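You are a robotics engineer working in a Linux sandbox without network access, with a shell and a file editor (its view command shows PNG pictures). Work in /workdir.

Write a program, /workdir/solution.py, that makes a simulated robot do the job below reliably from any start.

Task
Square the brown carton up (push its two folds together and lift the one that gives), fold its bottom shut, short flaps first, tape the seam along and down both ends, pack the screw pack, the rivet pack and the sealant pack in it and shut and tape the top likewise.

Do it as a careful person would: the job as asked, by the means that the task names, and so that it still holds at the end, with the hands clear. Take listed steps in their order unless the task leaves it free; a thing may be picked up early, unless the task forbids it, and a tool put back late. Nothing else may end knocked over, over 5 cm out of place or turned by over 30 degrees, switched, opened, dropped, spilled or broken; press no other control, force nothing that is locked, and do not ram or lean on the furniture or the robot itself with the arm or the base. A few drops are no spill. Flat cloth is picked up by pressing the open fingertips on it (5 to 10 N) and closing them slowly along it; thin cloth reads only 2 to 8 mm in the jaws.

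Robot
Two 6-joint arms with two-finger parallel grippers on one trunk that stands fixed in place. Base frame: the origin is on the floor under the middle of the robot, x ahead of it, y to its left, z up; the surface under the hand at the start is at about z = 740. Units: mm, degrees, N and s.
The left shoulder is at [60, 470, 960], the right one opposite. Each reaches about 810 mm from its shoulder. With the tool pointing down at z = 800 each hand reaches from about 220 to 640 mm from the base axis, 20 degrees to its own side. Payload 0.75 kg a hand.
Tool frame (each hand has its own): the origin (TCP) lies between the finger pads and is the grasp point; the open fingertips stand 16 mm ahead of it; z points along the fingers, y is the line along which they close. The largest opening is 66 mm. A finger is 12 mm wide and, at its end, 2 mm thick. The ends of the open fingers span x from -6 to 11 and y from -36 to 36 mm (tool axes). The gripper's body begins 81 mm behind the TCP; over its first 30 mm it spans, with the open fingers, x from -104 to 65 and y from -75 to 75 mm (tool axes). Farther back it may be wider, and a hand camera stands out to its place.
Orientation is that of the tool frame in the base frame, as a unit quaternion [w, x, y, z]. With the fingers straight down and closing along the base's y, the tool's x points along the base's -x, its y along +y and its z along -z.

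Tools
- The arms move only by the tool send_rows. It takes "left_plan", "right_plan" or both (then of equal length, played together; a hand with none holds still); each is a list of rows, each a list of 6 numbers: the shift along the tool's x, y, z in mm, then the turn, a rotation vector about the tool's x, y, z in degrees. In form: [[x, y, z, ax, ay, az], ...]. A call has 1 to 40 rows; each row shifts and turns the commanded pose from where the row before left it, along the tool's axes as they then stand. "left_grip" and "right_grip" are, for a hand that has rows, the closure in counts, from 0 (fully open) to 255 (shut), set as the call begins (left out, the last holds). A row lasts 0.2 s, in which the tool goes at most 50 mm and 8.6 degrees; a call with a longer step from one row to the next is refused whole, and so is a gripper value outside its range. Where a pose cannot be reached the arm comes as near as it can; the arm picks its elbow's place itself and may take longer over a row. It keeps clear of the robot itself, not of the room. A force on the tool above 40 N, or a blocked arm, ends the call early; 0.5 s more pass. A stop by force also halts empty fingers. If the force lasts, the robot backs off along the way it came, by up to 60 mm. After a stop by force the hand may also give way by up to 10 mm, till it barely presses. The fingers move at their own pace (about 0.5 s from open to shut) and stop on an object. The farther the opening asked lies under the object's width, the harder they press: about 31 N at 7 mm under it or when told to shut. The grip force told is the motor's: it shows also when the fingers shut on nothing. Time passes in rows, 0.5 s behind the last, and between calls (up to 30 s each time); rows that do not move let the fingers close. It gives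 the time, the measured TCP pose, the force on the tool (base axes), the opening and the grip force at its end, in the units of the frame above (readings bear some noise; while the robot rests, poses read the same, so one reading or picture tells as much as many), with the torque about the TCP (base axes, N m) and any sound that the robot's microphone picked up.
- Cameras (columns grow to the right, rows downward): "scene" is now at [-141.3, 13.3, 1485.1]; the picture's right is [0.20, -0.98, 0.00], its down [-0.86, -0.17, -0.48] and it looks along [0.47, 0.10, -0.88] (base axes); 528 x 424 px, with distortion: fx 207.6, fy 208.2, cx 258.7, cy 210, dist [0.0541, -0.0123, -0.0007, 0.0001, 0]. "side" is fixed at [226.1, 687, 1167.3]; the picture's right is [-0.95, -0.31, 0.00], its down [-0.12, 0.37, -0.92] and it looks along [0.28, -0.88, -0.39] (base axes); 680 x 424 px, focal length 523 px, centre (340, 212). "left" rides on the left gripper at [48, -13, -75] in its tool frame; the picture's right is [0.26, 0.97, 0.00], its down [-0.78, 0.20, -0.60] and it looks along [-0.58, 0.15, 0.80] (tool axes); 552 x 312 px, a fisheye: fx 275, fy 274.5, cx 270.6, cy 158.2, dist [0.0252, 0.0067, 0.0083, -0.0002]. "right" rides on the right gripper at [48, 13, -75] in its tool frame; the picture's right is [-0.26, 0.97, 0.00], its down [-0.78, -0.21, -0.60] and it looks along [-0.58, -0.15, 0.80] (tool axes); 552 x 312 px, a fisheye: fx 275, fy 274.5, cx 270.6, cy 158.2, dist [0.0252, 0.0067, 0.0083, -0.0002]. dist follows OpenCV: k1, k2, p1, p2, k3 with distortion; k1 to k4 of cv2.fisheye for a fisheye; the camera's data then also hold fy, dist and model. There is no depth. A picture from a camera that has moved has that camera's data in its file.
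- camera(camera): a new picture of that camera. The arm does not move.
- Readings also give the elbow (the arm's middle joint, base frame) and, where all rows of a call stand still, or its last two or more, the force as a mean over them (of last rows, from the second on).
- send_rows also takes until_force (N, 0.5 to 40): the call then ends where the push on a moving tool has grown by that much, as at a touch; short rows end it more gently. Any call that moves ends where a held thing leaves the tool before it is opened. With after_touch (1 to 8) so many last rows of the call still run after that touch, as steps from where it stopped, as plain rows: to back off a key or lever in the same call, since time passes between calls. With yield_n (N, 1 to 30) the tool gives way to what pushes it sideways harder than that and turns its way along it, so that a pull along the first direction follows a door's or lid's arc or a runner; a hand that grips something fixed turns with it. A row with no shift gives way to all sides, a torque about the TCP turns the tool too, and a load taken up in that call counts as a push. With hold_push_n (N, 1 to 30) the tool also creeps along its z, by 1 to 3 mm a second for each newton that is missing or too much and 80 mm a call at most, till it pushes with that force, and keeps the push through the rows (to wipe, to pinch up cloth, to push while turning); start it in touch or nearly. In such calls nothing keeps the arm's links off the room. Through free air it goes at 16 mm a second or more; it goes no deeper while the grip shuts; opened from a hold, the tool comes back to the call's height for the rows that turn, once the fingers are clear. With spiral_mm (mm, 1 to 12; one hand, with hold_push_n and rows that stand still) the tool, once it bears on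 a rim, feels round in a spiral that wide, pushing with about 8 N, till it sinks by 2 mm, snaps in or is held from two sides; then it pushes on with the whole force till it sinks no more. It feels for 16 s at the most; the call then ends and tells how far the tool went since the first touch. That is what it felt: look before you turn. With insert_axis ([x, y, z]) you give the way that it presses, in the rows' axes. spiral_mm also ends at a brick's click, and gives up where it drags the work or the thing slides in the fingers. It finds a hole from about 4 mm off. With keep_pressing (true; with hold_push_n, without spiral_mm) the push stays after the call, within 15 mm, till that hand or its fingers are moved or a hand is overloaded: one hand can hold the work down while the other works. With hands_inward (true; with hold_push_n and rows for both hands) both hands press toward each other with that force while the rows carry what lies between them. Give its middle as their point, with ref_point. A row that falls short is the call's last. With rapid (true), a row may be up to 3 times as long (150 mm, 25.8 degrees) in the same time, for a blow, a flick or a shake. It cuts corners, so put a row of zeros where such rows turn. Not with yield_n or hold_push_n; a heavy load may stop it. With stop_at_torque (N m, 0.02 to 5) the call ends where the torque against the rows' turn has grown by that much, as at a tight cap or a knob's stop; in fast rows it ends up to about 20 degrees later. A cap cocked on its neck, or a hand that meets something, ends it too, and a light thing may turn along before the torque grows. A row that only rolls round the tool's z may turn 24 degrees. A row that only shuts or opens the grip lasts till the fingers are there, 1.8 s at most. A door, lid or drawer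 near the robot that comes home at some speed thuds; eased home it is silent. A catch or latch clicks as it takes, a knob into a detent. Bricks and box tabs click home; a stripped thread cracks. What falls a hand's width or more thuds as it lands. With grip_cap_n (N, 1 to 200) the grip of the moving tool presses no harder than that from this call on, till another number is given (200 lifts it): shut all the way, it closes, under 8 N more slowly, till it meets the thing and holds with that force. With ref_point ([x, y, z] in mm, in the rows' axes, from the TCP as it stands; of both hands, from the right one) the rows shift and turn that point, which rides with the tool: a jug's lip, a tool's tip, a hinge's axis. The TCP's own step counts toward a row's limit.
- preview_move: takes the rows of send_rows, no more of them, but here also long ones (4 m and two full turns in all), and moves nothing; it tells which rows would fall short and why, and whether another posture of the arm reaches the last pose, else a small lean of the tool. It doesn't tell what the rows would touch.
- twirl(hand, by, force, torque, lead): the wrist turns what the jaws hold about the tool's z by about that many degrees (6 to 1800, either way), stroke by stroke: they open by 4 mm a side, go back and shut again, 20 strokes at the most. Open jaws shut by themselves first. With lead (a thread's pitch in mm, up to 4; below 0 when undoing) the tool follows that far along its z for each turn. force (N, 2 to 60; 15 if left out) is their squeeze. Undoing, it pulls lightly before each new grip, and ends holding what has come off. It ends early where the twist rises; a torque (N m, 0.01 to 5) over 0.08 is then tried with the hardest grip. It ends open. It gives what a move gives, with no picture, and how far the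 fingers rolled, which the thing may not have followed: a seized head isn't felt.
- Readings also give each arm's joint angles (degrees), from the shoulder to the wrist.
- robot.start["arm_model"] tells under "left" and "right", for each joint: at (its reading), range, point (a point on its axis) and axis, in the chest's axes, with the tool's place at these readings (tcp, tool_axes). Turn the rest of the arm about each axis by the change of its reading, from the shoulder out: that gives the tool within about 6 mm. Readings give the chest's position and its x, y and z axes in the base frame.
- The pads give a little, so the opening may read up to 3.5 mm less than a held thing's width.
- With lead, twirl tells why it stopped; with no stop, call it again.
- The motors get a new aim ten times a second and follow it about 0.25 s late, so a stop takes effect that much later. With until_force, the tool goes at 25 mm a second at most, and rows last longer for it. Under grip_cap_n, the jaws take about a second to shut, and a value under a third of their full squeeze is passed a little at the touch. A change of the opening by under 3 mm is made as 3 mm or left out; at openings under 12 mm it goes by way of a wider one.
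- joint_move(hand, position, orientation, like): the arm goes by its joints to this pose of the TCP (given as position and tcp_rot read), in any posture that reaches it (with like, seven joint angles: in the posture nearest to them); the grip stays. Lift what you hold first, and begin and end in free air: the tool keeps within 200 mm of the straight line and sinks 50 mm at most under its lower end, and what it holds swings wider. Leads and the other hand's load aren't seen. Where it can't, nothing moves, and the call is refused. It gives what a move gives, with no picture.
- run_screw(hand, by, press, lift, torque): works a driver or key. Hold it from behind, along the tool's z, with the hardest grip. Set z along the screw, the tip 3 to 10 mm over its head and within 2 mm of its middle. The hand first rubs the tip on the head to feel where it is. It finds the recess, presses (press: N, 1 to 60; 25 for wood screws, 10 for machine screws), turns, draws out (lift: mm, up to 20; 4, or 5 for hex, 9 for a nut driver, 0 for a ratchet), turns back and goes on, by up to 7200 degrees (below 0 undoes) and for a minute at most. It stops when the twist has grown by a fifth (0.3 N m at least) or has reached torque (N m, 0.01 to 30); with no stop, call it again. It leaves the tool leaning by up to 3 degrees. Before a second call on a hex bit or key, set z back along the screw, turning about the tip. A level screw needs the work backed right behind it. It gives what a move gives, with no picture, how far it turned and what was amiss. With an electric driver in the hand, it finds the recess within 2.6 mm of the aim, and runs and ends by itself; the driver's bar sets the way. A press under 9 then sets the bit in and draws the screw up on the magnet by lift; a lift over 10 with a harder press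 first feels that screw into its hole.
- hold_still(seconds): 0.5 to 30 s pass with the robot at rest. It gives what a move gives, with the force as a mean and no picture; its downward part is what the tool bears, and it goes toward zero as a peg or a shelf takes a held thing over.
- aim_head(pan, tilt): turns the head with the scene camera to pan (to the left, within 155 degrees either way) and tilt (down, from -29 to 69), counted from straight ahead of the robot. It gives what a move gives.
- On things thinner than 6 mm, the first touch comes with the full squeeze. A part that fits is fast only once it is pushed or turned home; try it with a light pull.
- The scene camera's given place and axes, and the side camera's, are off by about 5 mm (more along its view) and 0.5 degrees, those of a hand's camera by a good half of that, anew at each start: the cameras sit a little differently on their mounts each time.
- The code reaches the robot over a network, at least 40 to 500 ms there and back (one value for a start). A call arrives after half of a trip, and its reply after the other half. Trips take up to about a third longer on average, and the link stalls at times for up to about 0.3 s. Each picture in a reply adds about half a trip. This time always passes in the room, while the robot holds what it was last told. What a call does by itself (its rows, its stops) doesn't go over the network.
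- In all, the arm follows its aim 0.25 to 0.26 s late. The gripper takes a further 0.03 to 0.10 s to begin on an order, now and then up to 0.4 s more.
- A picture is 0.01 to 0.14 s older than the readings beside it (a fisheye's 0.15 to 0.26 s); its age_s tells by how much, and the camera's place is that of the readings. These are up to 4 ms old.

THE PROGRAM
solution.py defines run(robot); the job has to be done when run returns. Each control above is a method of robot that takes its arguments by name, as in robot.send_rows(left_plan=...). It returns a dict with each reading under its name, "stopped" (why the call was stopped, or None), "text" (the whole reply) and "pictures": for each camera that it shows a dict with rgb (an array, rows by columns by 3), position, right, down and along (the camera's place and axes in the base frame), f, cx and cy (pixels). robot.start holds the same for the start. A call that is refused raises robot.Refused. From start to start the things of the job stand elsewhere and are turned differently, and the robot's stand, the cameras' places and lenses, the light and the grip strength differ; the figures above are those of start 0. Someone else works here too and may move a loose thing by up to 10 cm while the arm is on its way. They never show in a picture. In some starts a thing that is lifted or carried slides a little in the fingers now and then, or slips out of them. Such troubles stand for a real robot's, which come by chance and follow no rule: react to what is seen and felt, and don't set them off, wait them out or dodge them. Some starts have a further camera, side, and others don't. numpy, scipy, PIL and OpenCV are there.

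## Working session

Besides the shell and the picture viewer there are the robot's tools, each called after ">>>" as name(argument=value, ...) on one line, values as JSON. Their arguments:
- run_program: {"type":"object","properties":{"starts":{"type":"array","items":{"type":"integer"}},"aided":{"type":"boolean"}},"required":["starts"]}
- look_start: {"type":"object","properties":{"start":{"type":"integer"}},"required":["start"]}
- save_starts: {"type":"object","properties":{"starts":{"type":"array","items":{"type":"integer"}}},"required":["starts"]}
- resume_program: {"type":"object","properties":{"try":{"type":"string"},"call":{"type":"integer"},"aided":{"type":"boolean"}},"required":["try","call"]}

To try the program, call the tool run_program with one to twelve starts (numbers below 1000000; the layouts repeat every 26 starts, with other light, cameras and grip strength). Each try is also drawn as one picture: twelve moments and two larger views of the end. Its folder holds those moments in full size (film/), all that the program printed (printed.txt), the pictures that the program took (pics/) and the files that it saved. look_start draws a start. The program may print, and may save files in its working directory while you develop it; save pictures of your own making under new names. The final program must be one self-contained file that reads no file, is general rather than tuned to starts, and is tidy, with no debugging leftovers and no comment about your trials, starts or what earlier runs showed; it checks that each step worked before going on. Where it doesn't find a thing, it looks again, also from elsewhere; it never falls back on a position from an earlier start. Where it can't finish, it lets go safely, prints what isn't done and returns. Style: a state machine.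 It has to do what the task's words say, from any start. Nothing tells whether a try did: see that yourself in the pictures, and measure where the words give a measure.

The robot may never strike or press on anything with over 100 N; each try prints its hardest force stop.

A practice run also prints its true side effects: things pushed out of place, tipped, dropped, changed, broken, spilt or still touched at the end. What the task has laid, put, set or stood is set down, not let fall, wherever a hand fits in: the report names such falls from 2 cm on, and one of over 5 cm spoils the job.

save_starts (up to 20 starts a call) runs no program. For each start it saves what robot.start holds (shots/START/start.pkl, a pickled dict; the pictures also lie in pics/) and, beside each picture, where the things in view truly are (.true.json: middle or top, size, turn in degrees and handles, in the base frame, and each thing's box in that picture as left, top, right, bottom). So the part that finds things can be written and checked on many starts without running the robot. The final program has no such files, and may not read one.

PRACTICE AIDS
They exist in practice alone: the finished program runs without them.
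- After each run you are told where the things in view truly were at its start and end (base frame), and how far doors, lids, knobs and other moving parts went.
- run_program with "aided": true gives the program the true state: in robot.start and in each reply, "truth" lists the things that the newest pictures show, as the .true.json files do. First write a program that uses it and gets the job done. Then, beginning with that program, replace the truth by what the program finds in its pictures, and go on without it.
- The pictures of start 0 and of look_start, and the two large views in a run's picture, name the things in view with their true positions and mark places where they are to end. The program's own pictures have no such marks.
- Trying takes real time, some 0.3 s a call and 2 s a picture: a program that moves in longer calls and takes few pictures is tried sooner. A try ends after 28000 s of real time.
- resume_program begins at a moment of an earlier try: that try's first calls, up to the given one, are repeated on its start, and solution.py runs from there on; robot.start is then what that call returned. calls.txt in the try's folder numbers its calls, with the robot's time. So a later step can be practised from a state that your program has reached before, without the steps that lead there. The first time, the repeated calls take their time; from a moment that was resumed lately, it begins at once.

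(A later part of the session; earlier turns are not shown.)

>>> run_program(starts=[260,261,262,263,264,265,266,267,268,269,270,271])

```text
start 260: the program ran to its end; ended at 928 s after 429 calls; force stops 0; side effects: none; picture: runs/114_start260/film.png
truly, at the start (base frame, mm): brown carton middle [480.0, -120.0, 742.0], turned -119.0 degrees; screw pack middle [335.0, 146.0, 760.0], turned -3.0 degrees; brown carton inside top [441.0, -99.0, 828.0], turned -119.0 degrees; rivet pack middle [428.0, 231.0, 758.0], turned -87.0 degrees; sealant pack middle [552.0, 128.0, 757.0], turned -63.0 degrees; brown carton front bottom flap middle [398.0, -75.0, 742.0], turned to 0.0 degrees (shut 90.0, open 0.0); brown carton back bottom flap middle [316.0, -225.0, 752.0], turned to 0.0 degrees (shut 90.0, open 0.0); brown carton left bottom flap middle [418.0, -46.0, 749.0], turned to 0.0 degrees (shut 90.0, open 0.0); brown carton right bottom flap middle [303.0, -257.0, 745.0], turned to -0.0 degrees (shut 90.0, open 0.0); brown carton back wall middle [399.0, -269.0, 752.0], turned to 178.0 degrees (shut 90.0, open 0.0); brown carton left wall middle [497.0, -89.0, 749.0], turned to 2.0 degrees (shut 90.0, open 0.0); brown carton front top flap middle [562.0, -165.0, 742.0], turned to 0.0 degrees (shut 90.0, open 0.0); brown carton left top flap middle [576.0, -132.0, 749.0], turned to 0.0 degrees (shut 90.0, open 0.0); brown carton back top flap middle [481.0, -314.0, 752.0], turned to 0.0 degrees (shut 90.0, open 0.0)
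truly, at the end (base frame, mm): brown carton middle [498.0, -129.0, 792.0], turned -76.0 degrees; screw pack middle [436.0, -98.0, 767.0], turned 17.0 degrees; brown carton inside top [414.0, -150.0, 748.0], turned -76.0 degrees; rivet pack middle [460.0, -205.0, 765.0], turned -165.0 degrees; sealant pack middle [381.0, -168.0, 764.0], turned 16.0 degrees; brown carton right top flap middle [433.0, -229.0, 839.0], turned to 90.0 degrees (shut 90.0, open 0.0); red tape gun middle [478.0, -538.0, 769.0], turned -3.0 degrees; brown carton right wall middle [444.0, -271.0, 792.0], turned to 88.0 degrees (shut 90.0, open 0.0)
truly, parts that move: brown carton front bottom flap turns from 90 (shut) to 0 (open) degrees: 0 at the start, -1 to 90.3 on the way, 90 at the end; brown carton back bottom flap turns from 90 (shut) to 0 (open) degrees: 0 at the start, -8.5 to 90.3 on the way, 90 at the end; brown carton left bottom flap turns from 90 (shut) to 0 (open) degrees: 0 at the start, 0 to 108 on the way, 89.7 at the end; brown carton right bottom flap turns from 90 (shut) to 0 (open) degrees: -0 at the start, -0.4 to 109.1 on the way, 89.7 at the end; brown carton back wall turns from 90 (shut) to 0 (open) degrees: 178 at the start, 89.2 to 178 on the way, 92 at the end; brown carton left wall turns from 90 (shut) to 0 (open) degrees: 2 at the start, 2 to 90.8 on the way, 88 at the end; brown carton front top flap turns from 90 (shut) to 0 (open) degrees: 0 at the start, -5.4 to 90.3 on the way, 90.3 at the end; brown carton left top flap turns from 90 (shut) to 0 (open) degrees: 0 at the start, -0.2 to 110.7 on the way, 90 at the end

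start 261: the program ran to its end; ended at 925 s after 426 calls; force stops 0; side effects: none; picture: runs/114_start261/film.png
truly, at the start (base frame, mm): brown carton middle [392.0, -98.0, 742.0], turned -58.0 degrees; screw pack middle [377.0, 96.0, 760.0], turned -120.0 degrees; brown carton inside top [354.0, -122.0, 828.0], turned -58.0 degrees; rivet pack middle [427.0, 209.0, 758.0], turned -78.0 degrees; sealant pack middle [591.0, 114.0, 757.0], turned -32.0 degrees; brown carton back wall middle [482.0, -243.0, 752.0], turned to 178.0 degrees (shut 90.0, open 0.0); brown carton back bottom flap middle [402.0, -292.0, 752.0], turned to 0.0 degrees (shut 90.0, open 0.0); brown carton right wall middle [500.0, -273.0, 745.0], turned to 2.0 degrees (shut 90.0, open 0.0); brown carton right bottom flap middle [424.0, -320.0, 745.0], turned to -0.0 degrees (shut 90.0, open 0.0); brown carton back top flap middle [561.0, -193.0, 752.0], turned to 0.0 degrees (shut 90.0, open 0.0); brown carton front bottom flap middle [312.0, -148.0, 742.0], turned to 0.0 degrees (shut 90.0, open 0.0); brown carton right top flap middle [577.0, -225.0, 745.0], turned to -0.0 degrees (shut 90.0, open 0.0); brown carton left wall middle [374.0, -69.0, 749.0], turned to 2.0 degrees (shut 90.0, open 0.0); brown carton left bottom flap middle [297.0, -116.0, 749.0], turned to 0.0 degrees (shut 90.0, open 0.0); brown carton front top flap middle [472.0, -49.0, 742.0], turned to 0.0 degrees (shut 90.0, open 0.0); brown carton left top flap middle [450.0, -21.0, 749.0], turned to 0.0 degrees (shut 90.0, open 0.0)
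truly, at the end (base frame, mm): brown carton middle [485.0, -131.0, 792.0], turned -76.0 degrees; screw pack middle [430.0, -90.0, 767.0], turned 19.0 degrees; brown carton inside top [401.0, -152.0, 748.0], turned -76.0 degrees; rivet pack middle [449.0, -199.0, 765.0], turned -165.0 degrees; sealant pack middle [370.0, -160.0, 764.0], turned 14.0 degrees; brown carton right top flap middle [419.0, -231.0, 839.0], turned to 90.0 degrees (shut 90.0, open 0.0); red tape gun middle [434.0, -520.0, 769.0], turned 2.0 degrees; brown carton right wall middle [431.0, -273.0, 792.0], turned to 87.8 degrees (shut 90.0, open 0.0)
truly, parts that move: brown carton back wall turns from 90 (shut) to 0 (open) degrees: 178 at the start, 89.8 to 178 on the way, 92.2 at the end; brown carton back bottom flap turns from 90 (shut) to 0 (open) degrees: 0 at the start, -8.7 to 90.3 on the way, 90 at the end; brown carton right wall turns from 90 (shut) to 0 (open) degrees: 2 at the start, 2 to 90.2 on the way, 87.8 at the end; brown carton right bottom flap turns from 90 (shut) to 0 (open) degrees: -0 at the start, -0.6 to 96.5 on the way, 89.7 at the end; brown carton back top flap turns from 90 (shut) to 0 (open) degrees: 0 at the start, -1.5 to 90.3 on the way, 90.2 at the end; brown carton front bottom flap turns from 90 (shut) to 0 (open) degrees: 0 at the start, -1.1 to 90.3 on the way, 90 at the end; brown carton right top flap turns from 90 (shut) to 0 (open) degrees: -0 at the start, -0 to 102.8 on the way, 90 at the end; brown carton left wall turns from 90 (shut) to 0 (open) degrees: 2 at the start, 2 to 90.2 on the way, 87.8 at the end

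start 262: the program ran to its end; ended at 948 s after 443 calls; force stops 1, the hardest at 44 N; side effects: parcel screws is still touched; parcel rivets is still touched; parcel sealant is still touched; picture: runs/114_start262/film.png
truly, at the start (base frame, mm): brown carton middle [519.0, -160.0, 742.0], turned -111.0 degrees; screw pack middle [329.0, 69.0, 760.0], turned 140.0 degrees; brown carton inside top [478.0, -144.0, 828.0], turned -111.0 degrees; rivet pack middle [476.0, 123.0, 758.0], turned -118.0 degrees; sealant pack middle [469.0, 36.0, 757.0], turned -80.0 degrees; brown carton back bottom flap middle [372.0, -286.0, 752.0], turned to 0.0 degrees (shut 90.0, open 0.0); brown carton front bottom flap middle [432.0, -127.0, 742.0], turned to 0.0 degrees (shut 90.0, open 0.0); brown carton left bottom flap middle [448.0, -96.0, 749.0], turned to 0.0 degrees (shut 90.0, open 0.0); brown carton right bottom flap middle [363.0, -320.0, 745.0], turned to -0.0 degrees (shut 90.0, open 0.0); brown carton back wall middle [460.0, -319.0, 752.0], turned to 178.0 degrees (shut 90.0, open 0.0); brown carton left wall middle [532.0, -127.0, 749.0], turned to 2.0 degrees (shut 90.0, open 0.0); brown carton back top flap middle [548.0, -352.0, 752.0], turned to 0.0 degrees (shut 90.0, open 0.0); brown carton front top flap middle [607.0, -193.0, 742.0], turned to 0.0 degrees (shut 90.0, open 0.0); brown carton left top flap middle [616.0, -159.0, 749.0], turned to 0.0 degrees (shut 90.0, open 0.0)
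truly, at the end (base frame, mm): brown carton middle [308.0, -171.0, 876.0], turned -69.0 degrees; screw pack middle [81.0, -92.0, 853.0], turned 90.0 degrees; brown carton inside top [389.0, -141.0, 921.0], turned -69.0 degrees; rivet pack middle [85.0, 87.0, 851.0], turned -90.0 degrees; sealant pack middle [81.0, -3.0, 850.0], turned -90.0 degrees; brown carton right bottom flap middle [419.0, -217.0, 924.0], turned to 88.9 degrees (shut 90.0, open 0.0); brown carton right wall middle [433.0, -258.0, 876.0], turned to 87.8 degrees (shut 90.0, open 0.0); brown carton front bottom flap middle [340.0, -159.0, 953.0], turned to 53.1 degrees (shut 90.0, open 0.0); brown carton back bottom flap middle [440.0, -128.0, 953.0], turned to 53.1 degrees (shut 90.0, open 0.0); red tape gun middle [521.0, -591.0, 789.0], turned 105.0 degrees; brown carton right top flap middle [433.0, -258.0, 787.0], turned to 0.1 degrees (shut 90.0, open 0.0)
truly, parts that move: brown carton back bottom flap turns from 90 (shut) to 0 (open) degrees: 0 at the start, -8.7 to 90.3 on the way, 53.1 at the end; brown carton front bottom flap turns from 90 (shut) to 0 (open) degrees: 0 at the start, -1 to 90.3 on the way, 53.1 at the end; brown carton left bottom flap turns from 90 (shut) to 0 (open) degrees: 0 at the start, 0 to 110.5 on the way, 88.9 at the end; brown carton right bottom flap turns from 90 (shut) to 0 (open) degrees: -0 at the start, -0.1 to 109.2 on the way, 88.9 at the end; brown carton back wall turns from 90 (shut) to 0 (open) degrees: 178 at the start, 89.8 to 178 on the way, 92.2 at the end; brown carton left wall turns from 90 (shut) to 0 (open) degrees: 2 at the start, 2 to 90.2 on the way, 87.8 at the end; brown carton back top flap turns from 90 (shut) to 0 (open) degrees: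 0 at the start, -1.2 to 6.9 on the way, 0.4 at the end; brown carton front top flap turns from 90 (shut) to 0 (open) degrees: 0 at the start, -2.4 to 5.5 on the way, 1.1 at the end
tape_right_end: an arm was stopped on its way
fetch_gun: the tape gun is not to be seen
fetch_gun: the tape gun is not to be seen
fetch_gun: the tape gun is not to be seen
fetch_gun: the tape gun is not to be seen
fetch_gun: the tape gun is not to be seen
fetch_gun: the tape gun is not to be seen
fetch_gun: the tape gun is not to be seen
keep_shut: the carton has turned too far to be taped
shut_again: an arm was stopped on its way
fetch_gun: the tape gun is not to be seen
Not done: shutting and taping its bottom, packing the screw pack, packing the rivet pack, packing the sealant pack, shutting and taping its top

start 263: the program ran to its end; ended at 961 s after 432 calls; force stops 0; side effects: none; picture: runs/114_start263/film.png
truly, at the start (base frame, mm): brown carton middle [489.0, -132.0, 742.0], turned -120.0 degrees; screw pack middle [387.0, 134.0, 760.0], turned -93.0 degrees; brown carton inside top [450.0, -110.0, 828.0], turned -120.0 degrees; rivet pack middle [421.0, 228.0, 758.0], turned -92.0 degrees; sealant pack middle [520.0, 119.0, 757.0], turned 143.0 degrees; brown carton back bottom flap middle [323.0, -233.0, 752.0], turned to 0.0 degrees (shut 90.0, open 0.0); brown carton right bottom flap middle [309.0, -265.0, 745.0], turned to -0.0 degrees (shut 90.0, open 0.0); brown carton front bottom flap middle [408.0, -86.0, 742.0], turned to 0.0 degrees (shut 90.0, open 0.0); brown carton back wall middle [405.0, -280.0, 752.0], turned to 178.0 degrees (shut 90.0, open 0.0); brown carton left bottom flap middle [429.0, -57.0, 749.0], turned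 to 0.0 degrees (shut 90.0, open 0.0); brown carton left wall middle [507.0, -102.0, 749.0], turned to 2.0 degrees (shut 90.0, open 0.0); brown carton back top flap middle [486.0, -327.0, 752.0], turned to 0.0 degrees (shut 90.0, open 0.0); brown carton front top flap middle [571.0, -179.0, 742.0], turned to 0.0 degrees (shut 90.0, open 0.0); brown carton left top flap middle [585.0, -147.0, 749.0], turned to 0.0 degrees (shut 90.0, open 0.0)
truly, at the end (base frame, mm): brown carton middle [487.0, -130.0, 792.0], turned -76.0 degrees; screw pack middle [430.0, -94.0, 767.0], turned 18.0 degrees; brown carton inside top [402.0, -150.0, 748.0], turned -76.0 degrees; rivet pack middle [452.0, -204.0, 765.0], turned -166.0 degrees; sealant pack middle [371.0, -163.0, 764.0], turned -167.0 degrees; brown carton right top flap middle [420.0, -230.0, 839.0], turned to 90.0 degrees (shut 90.0, open 0.0); red tape gun middle [454.0, -527.0, 769.0], turned 7.0 degrees; brown carton right wall middle [432.0, -272.0, 792.0], turned to 87.8 degrees (shut 90.0, open 0.0); brown carton back top flap middle [362.0, -167.0, 843.0], turned to 90.2 degrees (shut 90.0, open 0.0)
truly, parts that move: brown carton back bottom flap turns from 90 (shut) to 0 (open) degrees: 0 at the start, -8.5 to 90.3 on the way, 90 at the end; brown carton right bottom flap turns from 90 (shut) to 0 (open) degrees: -0 at the start, -0.1 to 108 on the way, 89.7 at the end; brown carton front bottom flap turns from 90 (shut) to 0 (open) degrees: 0 at the start, -0.1 to 90.3 on the way, 90 at the end; brown carton back wall turns from 90 (shut) to 0 (open) degrees: 178 at the start, 89.4 to 178 on the way, 92.2 at the end; brown carton left bottom flap turns from 90 (shut) to 0 (open) degrees: 0 at the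 start, 0 to 102.4 on the way, 89.7 at the end; brown carton left wall turns from 90 (shut) to 0 (open) degrees: 2 at the start, 2 to 90.6 on the way, 87.8 at the end; brown carton back top flap turns from 90 (shut) to 0 (open) degrees: 0 at the start, -2.3 to 90.3 on the way, 90.2 at the end; brown carton front top flap turns from 90 (shut) to 0 (open) degrees: 0 at the start, -0.7 to 90.3 on the way, 90.3 at the end

start 264: the program ran to its end; ended at 969 s after 442 calls; force stops 0; side effects: none; picture: runs/114_start264/film.png
truly, at the start (base frame, mm): brown carton middle [463.0, -76.0, 742.0], turned -105.0 degrees; screw pack middle [347.0, 114.0, 760.0], turned 108.0 degrees; brown carton inside top [420.0, -64.0, 828.0], turned -105.0 degrees; rivet pack middle [449.0, 223.0, 758.0], turned -109.0 degrees; sealant pack middle [495.0, 122.0, 757.0], turned -85.0 degrees; brown carton front bottom flap middle [372.0, -51.0, 742.0], turned to 0.0 degrees (shut 90.0, open 0.0); brown carton left bottom flap middle [385.0, -18.0, 749.0], turned to 0.0 degrees (shut 90.0, open 0.0); brown carton back bottom flap middle [328.0, -215.0, 752.0], turned to 0.0 degrees (shut 90.0, open 0.0); brown carton right bottom flap middle [323.0, -250.0, 745.0], turned to -0.0 degrees (shut 90.0, open 0.0); brown carton left wall middle [472.0, -42.0, 749.0], turned to 2.0 degrees (shut 90.0, open 0.0); brown carton back wall middle [419.0, -240.0, 752.0], turned to 178.0 degrees (shut 90.0, open 0.0); brown carton left top flap middle [559.0, -65.0, 749.0], turned to 0.0 degrees (shut 90.0, open 0.0); brown carton front top flap middle [553.0, -100.0, 742.0], turned to 0.0 degrees (shut 90.0, open 0.0); brown carton back top flap middle [509.0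, -264.0, 752.0], turned to 0.0 degrees (shut 90.0, open 0.0)
truly, at the end (base frame, mm): brown carton middle [495.0, -133.0, 792.0], turned -77.0 degrees; screw pack middle [438.0, -103.0, 767.0], turned 15.0 degrees; brown carton inside top [411.0, -153.0, 748.0], turned -77.0 degrees; rivet pack middle [458.0, -202.0, 765.0], turned 14.0 degrees; sealant pack middle [377.0, -163.0, 764.0], turned 14.0 degrees; brown carton right top flap middle [428.0, -233.0, 839.0], turned to 90.0 degrees (shut 90.0, open 0.0); red tape gun middle [482.0, -535.0, 769.0], turned 0.0 degrees; brown carton right wall middle [439.0, -274.0, 792.0], turned to 87.8 degrees (shut 90.0, open 0.0)
truly, parts that move: brown carton front bottom flap turns from 90 (shut) to 0 (open) degrees: 0 at the start, -1 to 90.3 on the way, 90 at the end; brown carton left bottom flap turns from 90 (shut) to 0 (open) degrees: 0 at the start, 0 to 105.5 on the way, 89.7 at the end; brown carton back bottom flap turns from 90 (shut) to 0 (open) degrees: 0 at the start, -8.4 to 90.3 on the way, 90 at the end; brown carton right bottom flap turns from 90 (shut) to 0 (open) degrees: -0 at the start, -0 to 110.3 on the way, 89.7 at the end; brown carton left wall turns from 90 (shut) to 0 (open) degrees: 2 at the start, 2 to 90.8 on the way, 87.8 at the end; brown carton back wall turns from 90 (shut) to 0 (open) degrees: 178 at the start, 89.2 to 178 on the way, 92.2 at the end; brown carton left top flap turns from 90 (shut) to 0 (open) degrees: 0 at the start, -0.2 to 109 on the way, 90 at the end; brown carton front top flap turns from 90 (shut) to 0 (open) degrees: 0 at the start, -2.7 to 90.3 on the way, 90.3 at the end

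start 265: the program ran to its end; ended at 1115 s after 440 calls; force stops 0; side effects: none; picture: runs/114_start265/film.png
truly, at the start (base frame, mm): brown carton middle [507.0, -209.0, 742.0], turned -95.0 degrees; screw pack middle [311.0, 74.0, 760.0], turned 59.0 degrees; brown carton inside top [462.0, -205.0, 828.0], turned -95.0 degrees; rivet pack middle [382.0, 189.0, 758.0], turned -88.0 degrees; sealant pack middle [483.0, 64.0, 757.0], turned -86.0 degrees; brown carton left bottom flap middle [420.0, -166.0, 749.0], turned to 0.0 degrees (shut 90.0, open 0.0); brown carton front bottom flap middle [413.0, -201.0, 742.0], turned to 0.0 degrees (shut 90.0, open 0.0); brown carton back bottom flap middle [399.0, -370.0, 752.0], turned to 0.0 degrees (shut 90.0, open 0.0); brown carton left wall middle [510.0, -174.0, 749.0], turned to 2.0 degrees (shut 90.0, open 0.0); brown carton right bottom flap middle [400.0, -406.0, 745.0], turned to -0.0 degrees (shut 90.0, open 0.0); brown carton back wall middle [493.0, -378.0, 752.0], turned to 178.0 degrees (shut 90.0, open 0.0); brown carton left top flap middle [599.0, -181.0, 749.0], turned to 0.0 degrees (shut 90.0, open 0.0); brown carton front top flap middle [600.0, -216.0, 742.0], turned to 0.0 degrees (shut 90.0, open 0.0); brown carton back top flap middle [586.0, -386.0, 752.0], turned to 0.0 degrees (shut 90.0, open 0.0)
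truly, at the end (base frame, mm): brown carton middle [498.0, -133.0, 792.0], turned -79.0 degrees; screw pack middle [434.0, -95.0, 767.0], turned -168.0 degrees; brown carton inside top [413.0, -150.0, 748.0], turned -79.0 degrees; rivet pack middle [456.0, -206.0, 765.0], turned 12.0 degrees; sealant pack middle [374.0, -155.0, 764.0], turned 10.0 degrees; brown carton right top flap middle [427.0, -231.0, 839.0], turned to 90.0 degrees (shut 90.0, open 0.0); brown carton right wall middle [437.0, -273.0, 792.0], turned to 87.8 degrees (shut 90.0, open 0.0); red tape gun middle [458.0, -575.0, 769.0], turned 2.0 degrees; brown carton back top flap middle [371.0, -165.0, 843.0], turned to 90.2 degrees (shut 90.0, open 0.0)
truly, parts that move: brown carton left bottom flap turns from 90 (shut) to 0 (open) degrees: 0 at the start, 0 to 102.7 on the way, 89.7 at the end; brown carton front bottom flap turns from 90 (shut) to 0 (open) degrees: 0 at the start, -0.9 to 90.3 on the way, 90 at the end; brown carton back bottom flap turns from 90 (shut) to 0 (open) degrees: 0 at the start, -8.5 to 90.3 on the way, 90 at the end; brown carton left wall turns from 90 (shut) to 0 (open) degrees: 2 at the start, 2 to 91.1 on the way, 87.8 at the end; brown carton right bottom flap turns from 90 (shut) to 0 (open) degrees: -0 at the start, -0 to 97.3 on the way, 89.7 at the end; brown carton back wall turns from 90 (shut) to 0 (open) degrees: 178 at the start, 88.9 to 178 on the way, 92.2 at the end; brown carton left top flap turns from 90 (shut) to 0 (open) degrees: 0 at the start, -0.2 to 103.4 on the way, 90 at the end; brown carton front top flap turns from 90 (shut) to 0 (open) degrees: 0 at the start, -2 to 90.3 on the way, 90.3 at the end

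start 266: the program ran to its end; ended at 1120 s after 471 calls; force stops 0; side effects: shirt was pushed out of place; picture: runs/114_start266/film.png
truly, at the start (base frame, mm): screw pack middle [325.0, -59.0, 760.0], turned -176.0 degrees; brown carton inside top [520.0, -322.0, 829.0], turned -89.0 degrees; rivet pack middle [403.0, 58.0, 758.0], turned -75.0 degrees; sealant pack middle [571.0, -24.0, 757.0], turned 172.0 degrees; brown carton front bottom flap middle [471.0, -323.0, 742.0], turned to 0.1 degrees (shut 90.0, open 0.0); brown carton left bottom flap middle [474.0, -288.0, 749.0], turned to 0.0 degrees (shut 90.0, open 0.0); brown carton back bottom flap middle [474.0, -493.0, 752.0], turned to 0.0 degrees (shut 90.0, open 0.0); brown carton right bottom flap middle [479.0, -528.0, 745.0], turned to -0.0 degrees (shut 90.0, open 0.0); brown carton left wall middle [564.0, -286.0, 749.0], turned to 2.0 degrees (shut 90.0, open 0.0); brown carton back wall middle [568.0, -491.0, 752.0], turned to 178.0 degrees (shut 90.0, open 0.0); brown carton left top flap middle [654.0, -284.0, 749.0], turned to 0.0 degrees (shut 90.0, open 0.0); brown carton front top flap middle [659.0, -319.0, 742.0], turned to 0.0 degrees (shut 90.0, open 0.0); red tape gun middle [470.0, -688.0, 769.0], turned -5.0 degrees
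truly, at the end (base frame, mm): brown carton middle [490.0, -131.0, 792.0], turned -76.0 degrees; screw pack middle [425.0, -95.0, 767.0], turned 15.0 degrees; brown carton inside top [405.0, -152.0, 748.0], turned -76.0 degrees; rivet pack middle [452.0, -204.0, 765.0], turned -164.0 degrees; sealant pack middle [372.0, -164.0, 764.0], turned 16.0 degrees; brown carton right top flap middle [424.0, -232.0, 839.0], turned to 90.0 degrees (shut 90.0, open 0.0); brown carton right wall middle [435.0, -273.0, 792.0], turned to 87.8 degrees (shut 90.0, open 0.0); brown carton back top flap middle [365.0, -169.0, 843.0], turned to 90.2 degrees (shut 90.0, open 0.0)
truly, parts that move: brown carton front bottom flap turns from 90 (shut) to 0 (open) degrees: 0.1 at the start, -0.9 to 90.3 on the way, 90 at the end; brown carton left bottom flap turns from 90 (shut) to 0 (open) degrees: 0 at the start, -0.5 to 107.1 on the way, 89.7 at the end; brown carton back bottom flap turns from 90 (shut) to 0 (open) degrees: 0 at the start, -9.5 to 90.3 on the way, 90 at the end; brown carton right bottom flap turns from 90 (shut) to 0 (open) degrees: -0 at the start, -0 to 109.9 on the way, 89.7 at the end; brown carton left wall turns from 90 (shut) to 0 (open) degrees: 2 at the start, 2 to 90.3 on the way, 87.8 at the end; brown carton back wall turns from 90 (shut) to 0 (open) degrees: 178 at the start, 89.7 to 178 on the way, 92.2 at the end; brown carton left top flap turns from 90 (shut) to 0 (open) degrees: 0 at the start, -0.1 to 104.4 on the way, 90 at the end; brown carton front top flap turns from 90 (shut) to 0 (open) degrees: 0 at the start, 0 to 90.3 on the way, 90.3 at the end
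clear_bench: the sealant pack has not come along

start 267: the program ran to its end; ended at 1165 s after 488 calls; force stops 0; side effects: none; picture: runs/114_start267/film.png
truly, at the start (base frame, mm): screw pack middle [332.0, -5.0, 760.0], turned -50.0 degrees; brown carton inside top [393.0, -226.0, 828.0], turned -87.0 degrees; rivet pack middle [457.0, 118.0, 758.0], turned -74.0 degrees; sealant pack middle [535.0, 8.0, 757.0], turned -88.0 degrees; brown carton back bottom flap middle [352.0, -398.0, 752.0], turned to 0.0 degrees (shut 90.0, open 0.0); brown carton right bottom flap middle [358.0, -433.0, 745.0], turned to -0.0 degrees (shut 90.0, open 0.0); brown carton front bottom flap middle [344.0, -228.0, 742.0], turned to 0.0 degrees (shut 90.0, open 0.0); brown carton back wall middle [446.0, -393.0, 752.0], turned to 178.0 degrees (shut 90.0, open 0.0); brown carton left bottom flap middle [346.0, -193.0, 749.0], turned to 0.0 degrees (shut 90.0, open 0.0); brown carton right wall middle [448.0, -429.0, 745.0], turned to 2.0 degrees (shut 90.0, open 0.0); brown carton left wall middle [436.0, -189.0, 749.0], turned to 2.0 degrees (shut 90.0, open 0.0); brown carton back top flap middle [540.0, -389.0, 752.0], turned to 0.0 degrees (shut 90.0, open 0.0); brown carton right top flap middle [538.0, -424.0, 745.0], turned to -0.0 degrees (shut 90.0, open 0.0); brown carton front top flap middle [531.0, -219.0, 742.0], turned to 0.0 degrees (shut 90.0, open 0.0); brown carton left top flap middle [526.0, -184.0, 749.0], turned to 0.0 degrees (shut 90.0, open 0.0); red tape gun middle [505.0, -610.0, 769.0], turned -8.0 degrees
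truly, at the end (base frame, mm): brown carton middle [489.0, -134.0, 792.0], turned -76.0 degrees; screw pack middle [429.0, -99.0, 767.0], turned 14.0 degrees; brown carton inside top [405.0, -154.0, 748.0], turned -76.0 degrees; rivet pack middle [450.0, -206.0, 765.0], turned 14.0 degrees; sealant pack middle [370.0, -168.0, 764.0], turned 14.0 degrees; brown carton right top flap middle [423.0, -232.0, 839.0], turned to 90.0 degrees (shut 90.0, open 0.0); brown carton right wall middle [433.0, -274.0, 792.0], turned to 89.1 degrees (shut 90.0, open 0.0)
truly, parts that move: brown carton back bottom flap turns from 90 (shut) to 0 (open) degrees: 0 at the start, -8.4 to 90.3 on the way, 90 at the end; brown carton right bottom flap turns from 90 (shut) to 0 (open) degrees: -0 at the start, -0.2 to 108.3 on the way, 89.7 at the end; brown carton front bottom flap turns from 90 (shut) to 0 (open) degrees: 0 at the start, -0.5 to 90.3 on the way, 90 at the end; brown carton back wall turns from 90 (shut) to 0 (open) degrees: 178 at the start, 89.3 to 178 on the way, 90.9 at the end; brown carton left bottom flap turns from 90 (shut) to 0 (open) degrees: 0 at the start, 0 to 101.5 on the way, 89.7 at the end; brown carton right wall turns from 90 (shut) to 0 (open) degrees: 2 at the start, 2 to 90.7 on the way, 89.1 at the end; brown carton left wall turns from 90 (shut) to 0 (open) degrees: 2 at the start, 2 to 90.7 on the way, 89.1 at the end; brown carton back top flap turns from 90 (shut) to 0 (open) degrees: 0 at the start, -3.1 to 90.3 on the way, 90.2 at the end

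start 268: the program ran to its end; ended at 920 s after 420 calls; force stops 0; side effects: none; picture: runs/114_start268/film.png
truly, at the start (base frame, mm): brown carton middle [357.0, -176.0, 742.0], turned -82.0 degrees; screw pack middle [309.0, 74.0, 760.0], turned 51.0 degrees; brown carton inside top [313.0, -182.0, 828.0], turned -82.0 degrees; rivet pack middle [396.0, 177.0, 758.0], turned -101.0 degrees; sealant pack middle [517.0, 77.0, 757.0], turned 70.0 degrees; brown carton left wall middle [352.0, -141.0, 749.0], turned to 2.0 degrees (shut 90.0, open 0.0); brown carton left bottom flap middle [263.0, -154.0, 749.0], turned to 0.0 degrees (shut 90.0, open 0.0); brown carton left top flap middle [441.0, -128.0, 749.0], turned to 0.0 degrees (shut 90.0, open 0.0); brown carton front bottom flap middle [264.0, -189.0, 742.0], turned to 0.0 degrees (shut 90.0, open 0.0); brown carton front top flap middle [450.0, -162.0, 742.0], turned to 0.0 degrees (shut 90.0, open 0.0); brown carton back wall middle [381.0, -344.0, 752.0], turned to 178.0 degrees (shut 90.0, open 0.0); brown carton back bottom flap middle [288.0, -357.0, 752.0], turned to 0.0 degrees (shut 90.0, open 0.0); brown carton back top flap middle [474.0, -330.0, 752.0], turned to 0.0 degrees (shut 90.0, open 0.0); brown carton right wall middle [386.0, -379.0, 745.0], turned to 2.0 degrees (shut 90.0, open 0.0); brown carton right bottom flap middle [297.0, -392.0, 745.0], turned to -0.0 degrees (shut 90.0, open 0.0)
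truly, at the end (base frame, mm): brown carton middle [486.0, -137.0, 792.0], turned -76.0 degrees; screw pack middle [420.0, -99.0, 767.0], turned -162.0 degrees; brown carton inside top [402.0, -158.0, 748.0], turned -76.0 degrees; rivet pack middle [446.0, -213.0, 765.0], turned 15.0 degrees; sealant pack middle [362.0, -158.0, 764.0], turned 12.0 degrees; brown carton right top flap middle [420.0, -238.0, 839.0], turned to 90.0 degrees (shut 90.0, open 0.0); red tape gun middle [409.0, -580.0, 769.0], turned -2.0 degrees; brown carton right wall middle [432.0, -280.0, 792.0], turned to 87.8 degrees (shut 90.0, open 0.0); brown carton back top flap middle [361.0, -175.0, 843.0], turned to 90.2 degrees (shut 90.0, open 0.0)
truly, parts that move: brown carton left wall turns from 90 (shut) to 0 (open) degrees: 2 at the start, 2 to 92.1 on the way, 87.8 at the end; brown carton left bottom flap turns from 90 (shut) to 0 (open) degrees: 0 at the start, 0 to 115 on the way, 89.7 at the end; brown carton left top flap turns from 90 (shut) to 0 (open) degrees: 0 at the start, -0.2 to 116.1 on the way, 90 at the end; brown carton front bottom flap turns from 90 (shut) to 0 (open) degrees: 0 at the start, -0.3 to 90.3 on the way, 90 at the end; brown carton front top flap turns from 90 (shut) to 0 (open) degrees: 0 at the start, -1.4 to 90.3 on the way, 90.3 at the end; brown carton back wall turns from 90 (shut) to 0 (open) degrees: 178 at the start, 87.9 to 178 on the way, 92.2 at the end; brown carton back bottom flap turns from 90 (shut) to 0 (open) degrees: 0 at the start, -8.7 to 90.3 on the way, 90 at the end; brown carton back top flap turns from 90 (shut) to 0 (open) degrees: 0 at the start, -4 to 90.3 on the way, 90.2 at the end

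start 269: the program ran to its end; ended at 1037 s after 418 calls; force stops 0; side effects: none; picture: runs/114_start269/film.png
truly, at the start (base frame, mm): brown carton middle [413.0, -271.0, 742.0], turned -85.0 degrees; screw pack middle [304.0, -30.0, 760.0], turned 162.0 degrees; brown carton inside top [369.0, -275.0, 828.0], turned -85.0 degrees; rivet pack middle [426.0, 76.0, 758.0], turned -80.0 degrees; sealant pack middle [516.0, -46.0, 757.0], turned -14.0 degrees; brown carton front bottom flap middle [320.0, -279.0, 742.0], turned to 0.0 degrees (shut 90.0, open 0.0); brown carton left bottom flap middle [321.0, -244.0, 749.0], turned to 0.0 degrees (shut 90.0, open 0.0); brown carton back bottom flap middle [334.0, -448.0, 752.0], turned to 0.0 degrees (shut 90.0, open 0.0); brown carton left wall middle [410.0, -236.0, 749.0], turned to 2.0 degrees (shut 90.0, open 0.0); brown carton back wall middle [427.0, -441.0, 752.0], turned to 178.0 degrees (shut 90.0, open 0.0); brown carton left top flap middle [500.0, -229.0, 749.0], turned to 0.0 degrees (shut 90.0, open 0.0); brown carton front top flap middle [507.0, -264.0, 742.0], turned to 0.0 degrees (shut 90.0, open 0.0); brown carton back top flap middle [521.0, -433.0, 752.0], turned to 0.0 degrees (shut 90.0, open 0.0); red tape gun middle [409.0, -651.0, 769.0], turned -1.0 degrees
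truly, at the end (base frame, mm): brown carton middle [487.0, -142.0, 792.0], turned -77.0 degrees; screw pack middle [428.0, -101.0, 767.0], turned -161.0 degrees; brown carton inside top [402.0, -162.0, 748.0], turned -77.0 degrees; rivet pack middle [451.0, -209.0, 765.0], turned -166.0 degrees; sealant pack middle [370.0, -168.0, 764.0], turned -166.0 degrees; brown carton right top flap middle [419.0, -242.0, 839.0], turned to 90.0 degrees (shut 90.0, open 0.0); brown carton right wall middle [431.0, -284.0, 792.0], turned to 87.8 degrees (shut 90.0, open 0.0); brown carton back top flap middle [361.0, -178.0, 843.0], turned to 90.2 degrees (shut 90.0, open 0.0)
truly, parts that move: brown carton front bottom flap turns from 90 (shut) to 0 (open) degrees: 0 at the start, -1.4 to 90.3 on the way, 90 at the end; brown carton left bottom flap turns from 90 (shut) to 0 (open) degrees: 0 at the start, 0 to 111.7 on the way, 89.7 at the end; brown carton back bottom flap turns from 90 (shut) to 0 (open) degrees: 0 at the start, -8.8 to 90.3 on the way, 90 at the end; brown carton left wall turns from 90 (shut) to 0 (open) degrees: 2 at the start, 2 to 90.6 on the way, 87.8 at the end; brown carton back wall turns from 90 (shut) to 0 (open) degrees: 178 at the start, 89.4 to 178 on the way, 92.2 at the end; brown carton left top flap turns from 90 (shut) to 0 (open) degrees: 0 at the start, -0.2 to 112.5 on the way, 90 at the end; brown carton front top flap turns from 90 (shut) to 0 (open) degrees: 0 at the start, -1.9 to 90.3 on the way, 90.3 at the end; brown carton back top flap turns from 90 (shut) to 0 (open) degrees: 0 at the start, -1 to 90.3 on the way, 90.2 at the end

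start 270: the program ran to its end; ended at 1092 s after 498 calls; force stops 0; side effects: none; picture: runs/114_start270/film.png
truly, at the start (base frame, mm): screw pack middle [309.0, 0.0, 760.0], turned -179.0 degrees; brown carton inside top [430.0, -209.0, 828.0], turned -119.0 degrees; rivet pack middle [390.0, 85.0, 758.0], turned -95.0 degrees; sealant pack middle [537.0, 41.0, 757.0], turned -8.0 degrees; brown carton back wall middle [387.0, -379.0, 752.0], turned to 178.0 degrees (shut 90.0, open 0.0); brown carton back bottom flap middle [305.0, -334.0, 752.0], turned to 0.0 degrees (shut 90.0, open 0.0); brown carton back top flap middle [469.0, -425.0, 752.0], turned to 0.0 degrees (shut 90.0, open 0.0); brown carton front bottom flap middle [386.0, -185.0, 742.0], turned to 0.0 degrees (shut 90.0, open 0.0); brown carton left wall middle [486.0, -200.0, 749.0], turned to 2.0 degrees (shut 90.0, open 0.0); brown carton front top flap middle [551.0, -276.0, 742.0], turned to 0.0 degrees (shut 90.0, open 0.0); brown carton left bottom flap middle [407.0, -156.0, 749.0], turned to 0.0 degrees (shut 90.0, open 0.0); brown carton left top flap middle [564.0, -243.0, 749.0], turned to 0.0 degrees (shut 90.0, open 0.0); red tape gun middle [370.0, -634.0, 769.0], turned 5.0 degrees; carton leaflet middle [760.0, -178.0, 873.0], turned -89.0 degrees
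truly, at the end (base frame, mm): brown carton middle [490.0, -141.0, 792.0], turned -76.0 degrees; screw pack middle [432.0, -104.0, 767.0], turned -162.0 degrees; brown carton inside top [405.0, -162.0, 748.0], turned -76.0 degrees; rivet pack middle [453.0, -213.0, 765.0], turned 14.0 degrees; sealant pack middle [375.0, -175.0, 764.0], turned -165.0 degrees; brown carton right top flap middle [423.0, -242.0, 839.0], turned to 90.0 degrees (shut 90.0, open 0.0); brown carton right wall middle [435.0, -284.0, 792.0], turned to 87.7 degrees (shut 90.0, open 0.0); red tape gun middle [371.0, -638.0, 769.0], turned 6.0 degrees; brown carton back top flap middle [365.0, -179.0, 843.0], turned to 90.2 degrees (shut 90.0, open 0.0)
truly, parts that move: brown carton back wall turns from 90 (shut) to 0 (open) degrees: 178 at the start, 89.2 to 178 on the way, 92.3 at the end; brown carton back bottom flap turns from 90 (shut) to 0 (open) degrees: 0 at the start, -8.5 to 90.3 on the way, 90 at the end; brown carton back top flap turns from 90 (shut) to 0 (open) degrees: 0 at the start, -1 to 90.3 on the way, 90.2 at the end; brown carton front bottom flap turns from 90 (shut) to 0 (open) degrees: 0 at the start, -0.7 to 90.3 on the way, 90 at the end; brown carton left wall turns from 90 (shut) to 0 (open) degrees: 2 at the start, 2 to 90.8 on the way, 87.7 at the end; brown carton front top flap turns from 90 (shut) to 0 (open) degrees: 0 at the start, -0.1 to 90.3 on the way, 90.3 at the end; brown carton left bottom flap turns from 90 (shut) to 0 (open) degrees: 0 at the start, 0 to 110.6 on the way, 89.7 at the end; brown carton left top flap turns from 90 (shut) to 0 (open) degrees: 0 at the start, -0.2 to 111.3 on the way, 90 at the end
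fetch_gun: the tape gun has not come along

start 271: the program ran to its end; ended at 1002 s after 413 calls; force stops 0; side effects: none; picture: runs/114_start271/film.png
truly, at the start (base frame, mm): brown carton middle [416.0, -130.0, 742.0], turned -64.0 degrees; screw pack middle [409.0, 117.0, 760.0], turned 150.0 degrees; brown carton inside top [376.0, -150.0, 828.0], turned -64.0 degrees; rivet pack middle [458.0, 238.0, 758.0], turned -92.0 degrees; sealant pack middle [581.0, 157.0, 757.0], turned -44.0 degrees; brown carton left bottom flap middle [320.0, -138.0, 749.0], turned to 0.0 degrees (shut 90.0, open 0.0); brown carton front bottom flap middle [332.0, -171.0, 742.0], turned to 0.0 degrees (shut 90.0, open 0.0); brown carton left wall middle [401.0, -99.0, 749.0], turned to 2.0 degrees (shut 90.0, open 0.0); brown carton back bottom flap middle [406.0, -324.0, 752.0], turned to 0.0 degrees (shut 90.0, open 0.0); brown carton left top flap middle [482.0, -59.0, 749.0], turned to 0.0 degrees (shut 90.0, open 0.0); brown carton back wall middle [491.0, -283.0, 752.0], turned to 178.0 degrees (shut 90.0, open 0.0); brown carton right bottom flap middle [425.0, -354.0, 745.0], turned to -0.0 degrees (shut 90.0, open 0.0); brown carton front top flap middle [501.0, -89.0, 742.0], turned to 0.0 degrees (shut 90.0, open 0.0); brown carton right wall middle [506.0, -315.0, 745.0], turned to 2.0 degrees (shut 90.0, open 0.0); brown carton back top flap middle [575.0, -242.0, 752.0], turned to 0.0 degrees (shut 90.0, open 0.0); brown carton right top flap middle [587.0, -275.0, 745.0], turned to -0.0 degrees (shut 90.0, open 0.0)
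truly, at the end (base frame, mm): brown carton middle [481.0, -135.0, 792.0], turned -76.0 degrees; screw pack middle [424.0, -99.0, 767.0], turned -162.0 degrees; brown carton inside top [396.0, -157.0, 748.0], turned -76.0 degrees; rivet pack middle [448.0, -200.0, 765.0], turned -165.0 degrees; sealant pack middle [369.0, -177.0, 764.0], turned -165.0 degrees; brown carton right top flap middle [415.0, -236.0, 839.0], turned to 90.0 degrees (shut 90.0, open 0.0); red tape gun middle [434.0, -533.0, 769.0], turned 2.0 degrees; brown carton right wall middle [427.0, -278.0, 792.0], turned to 87.8 degrees (shut 90.0, open 0.0); brown carton back top flap middle [356.0, -174.0, 843.0], turned to 90.2 degrees (shut 90.0, open 0.0)
truly, parts that move: brown carton left bottom flap turns from 90 (shut) to 0 (open) degrees: 0 at the start, 0 to 109.9 on the way, 89.7 at the end; brown carton front bottom flap turns from 90 (shut) to 0 (open) degrees: 0 at the start, -0.8 to 90.3 on the way, 90 at the end; brown carton left wall turns from 90 (shut) to 0 (open) degrees: 2 at the start, 2 to 89.7 on the way, 87.8 at the end; brown carton back bottom flap turns from 90 (shut) to 0 (open) degrees: 0 at the start, -8.1 to 90.3 on the way, 90 at the end; brown carton left top flap turns from 90 (shut) to 0 (open) degrees: 0 at the start, -0.1 to 110.2 on the way, 90 at the end; brown carton back wall turns from 90 (shut) to 0 (open) degrees: 178 at the start, 90.3 to 178 on the way, 92.2 at the end; brown carton right bottom flap turns from 90 (shut) to 0 (open) degrees: -0 at the start, -0 to 107.5 on the way, 89.7 at the end; brown carton front top flap turns from 90 (shut) to 0 (open) degrees: 0 at the start, -0.9 to 90.3 on the way, 90.3 at the end
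```

```bash
cd /workdir && ls && ls runs | tail -30 && wc -l solution.py && cat runs/114_start262/printed.txt | tail -30
```

```text
brief.py
build.py
ctx.sh
dry.py
ed.py
exp
final.py
final_103.py
final_107.py
final_114.py
half.py
heard.py
jerr.py
last.sh
lg.sh
mont.py
pics
push.py
res.sh
roller.py
runs
shots
solution.py
src
src_bak10
src_bak11
src_bak12
src_bak13
src_bak14
src_bak15
src_bak16
src_bak17
src_bak7
src_bak8
src_bak9
start0
summ.py
touch.py
v
whole.py
107_start248
107_start249
107_start250
107_start251
107_start252
107_start253
107_start254
107_start255
107_start256
107_start257
107_start258
107_start259
108_start228
109_start228
110_start228
111_start240
112_start240
113_start240
114_start260
114_start261
114_start262
114_start263
114_start264
114_start265
114_start266
114_start267
114_start268
114_start269
114_start270
114_start271
1763 solution.py
tape_right_end: an arm was stopped on its way
fetch_gun: the tape gun is not to be seen
fetch_gun: the tape gun is not to be seen
fetch_gun: the tape gun is not to be seen
fetch_gun: the tape gun is not to be seen
fetch_gun: the tape gun is not to be seen
fetch_gun: the tape gun is not to be seen
fetch_gun: the tape gun is not to be seen
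keep_shut: the carton has turned too far to be taped
shut_again: an arm was stopped on its way
fetch_gun: the tape gun is not to be seen
Not done: shutting and taping its bottom, packing the screw pack, packing the rivet pack, packing the sealant pack, shutting and taping its top
```

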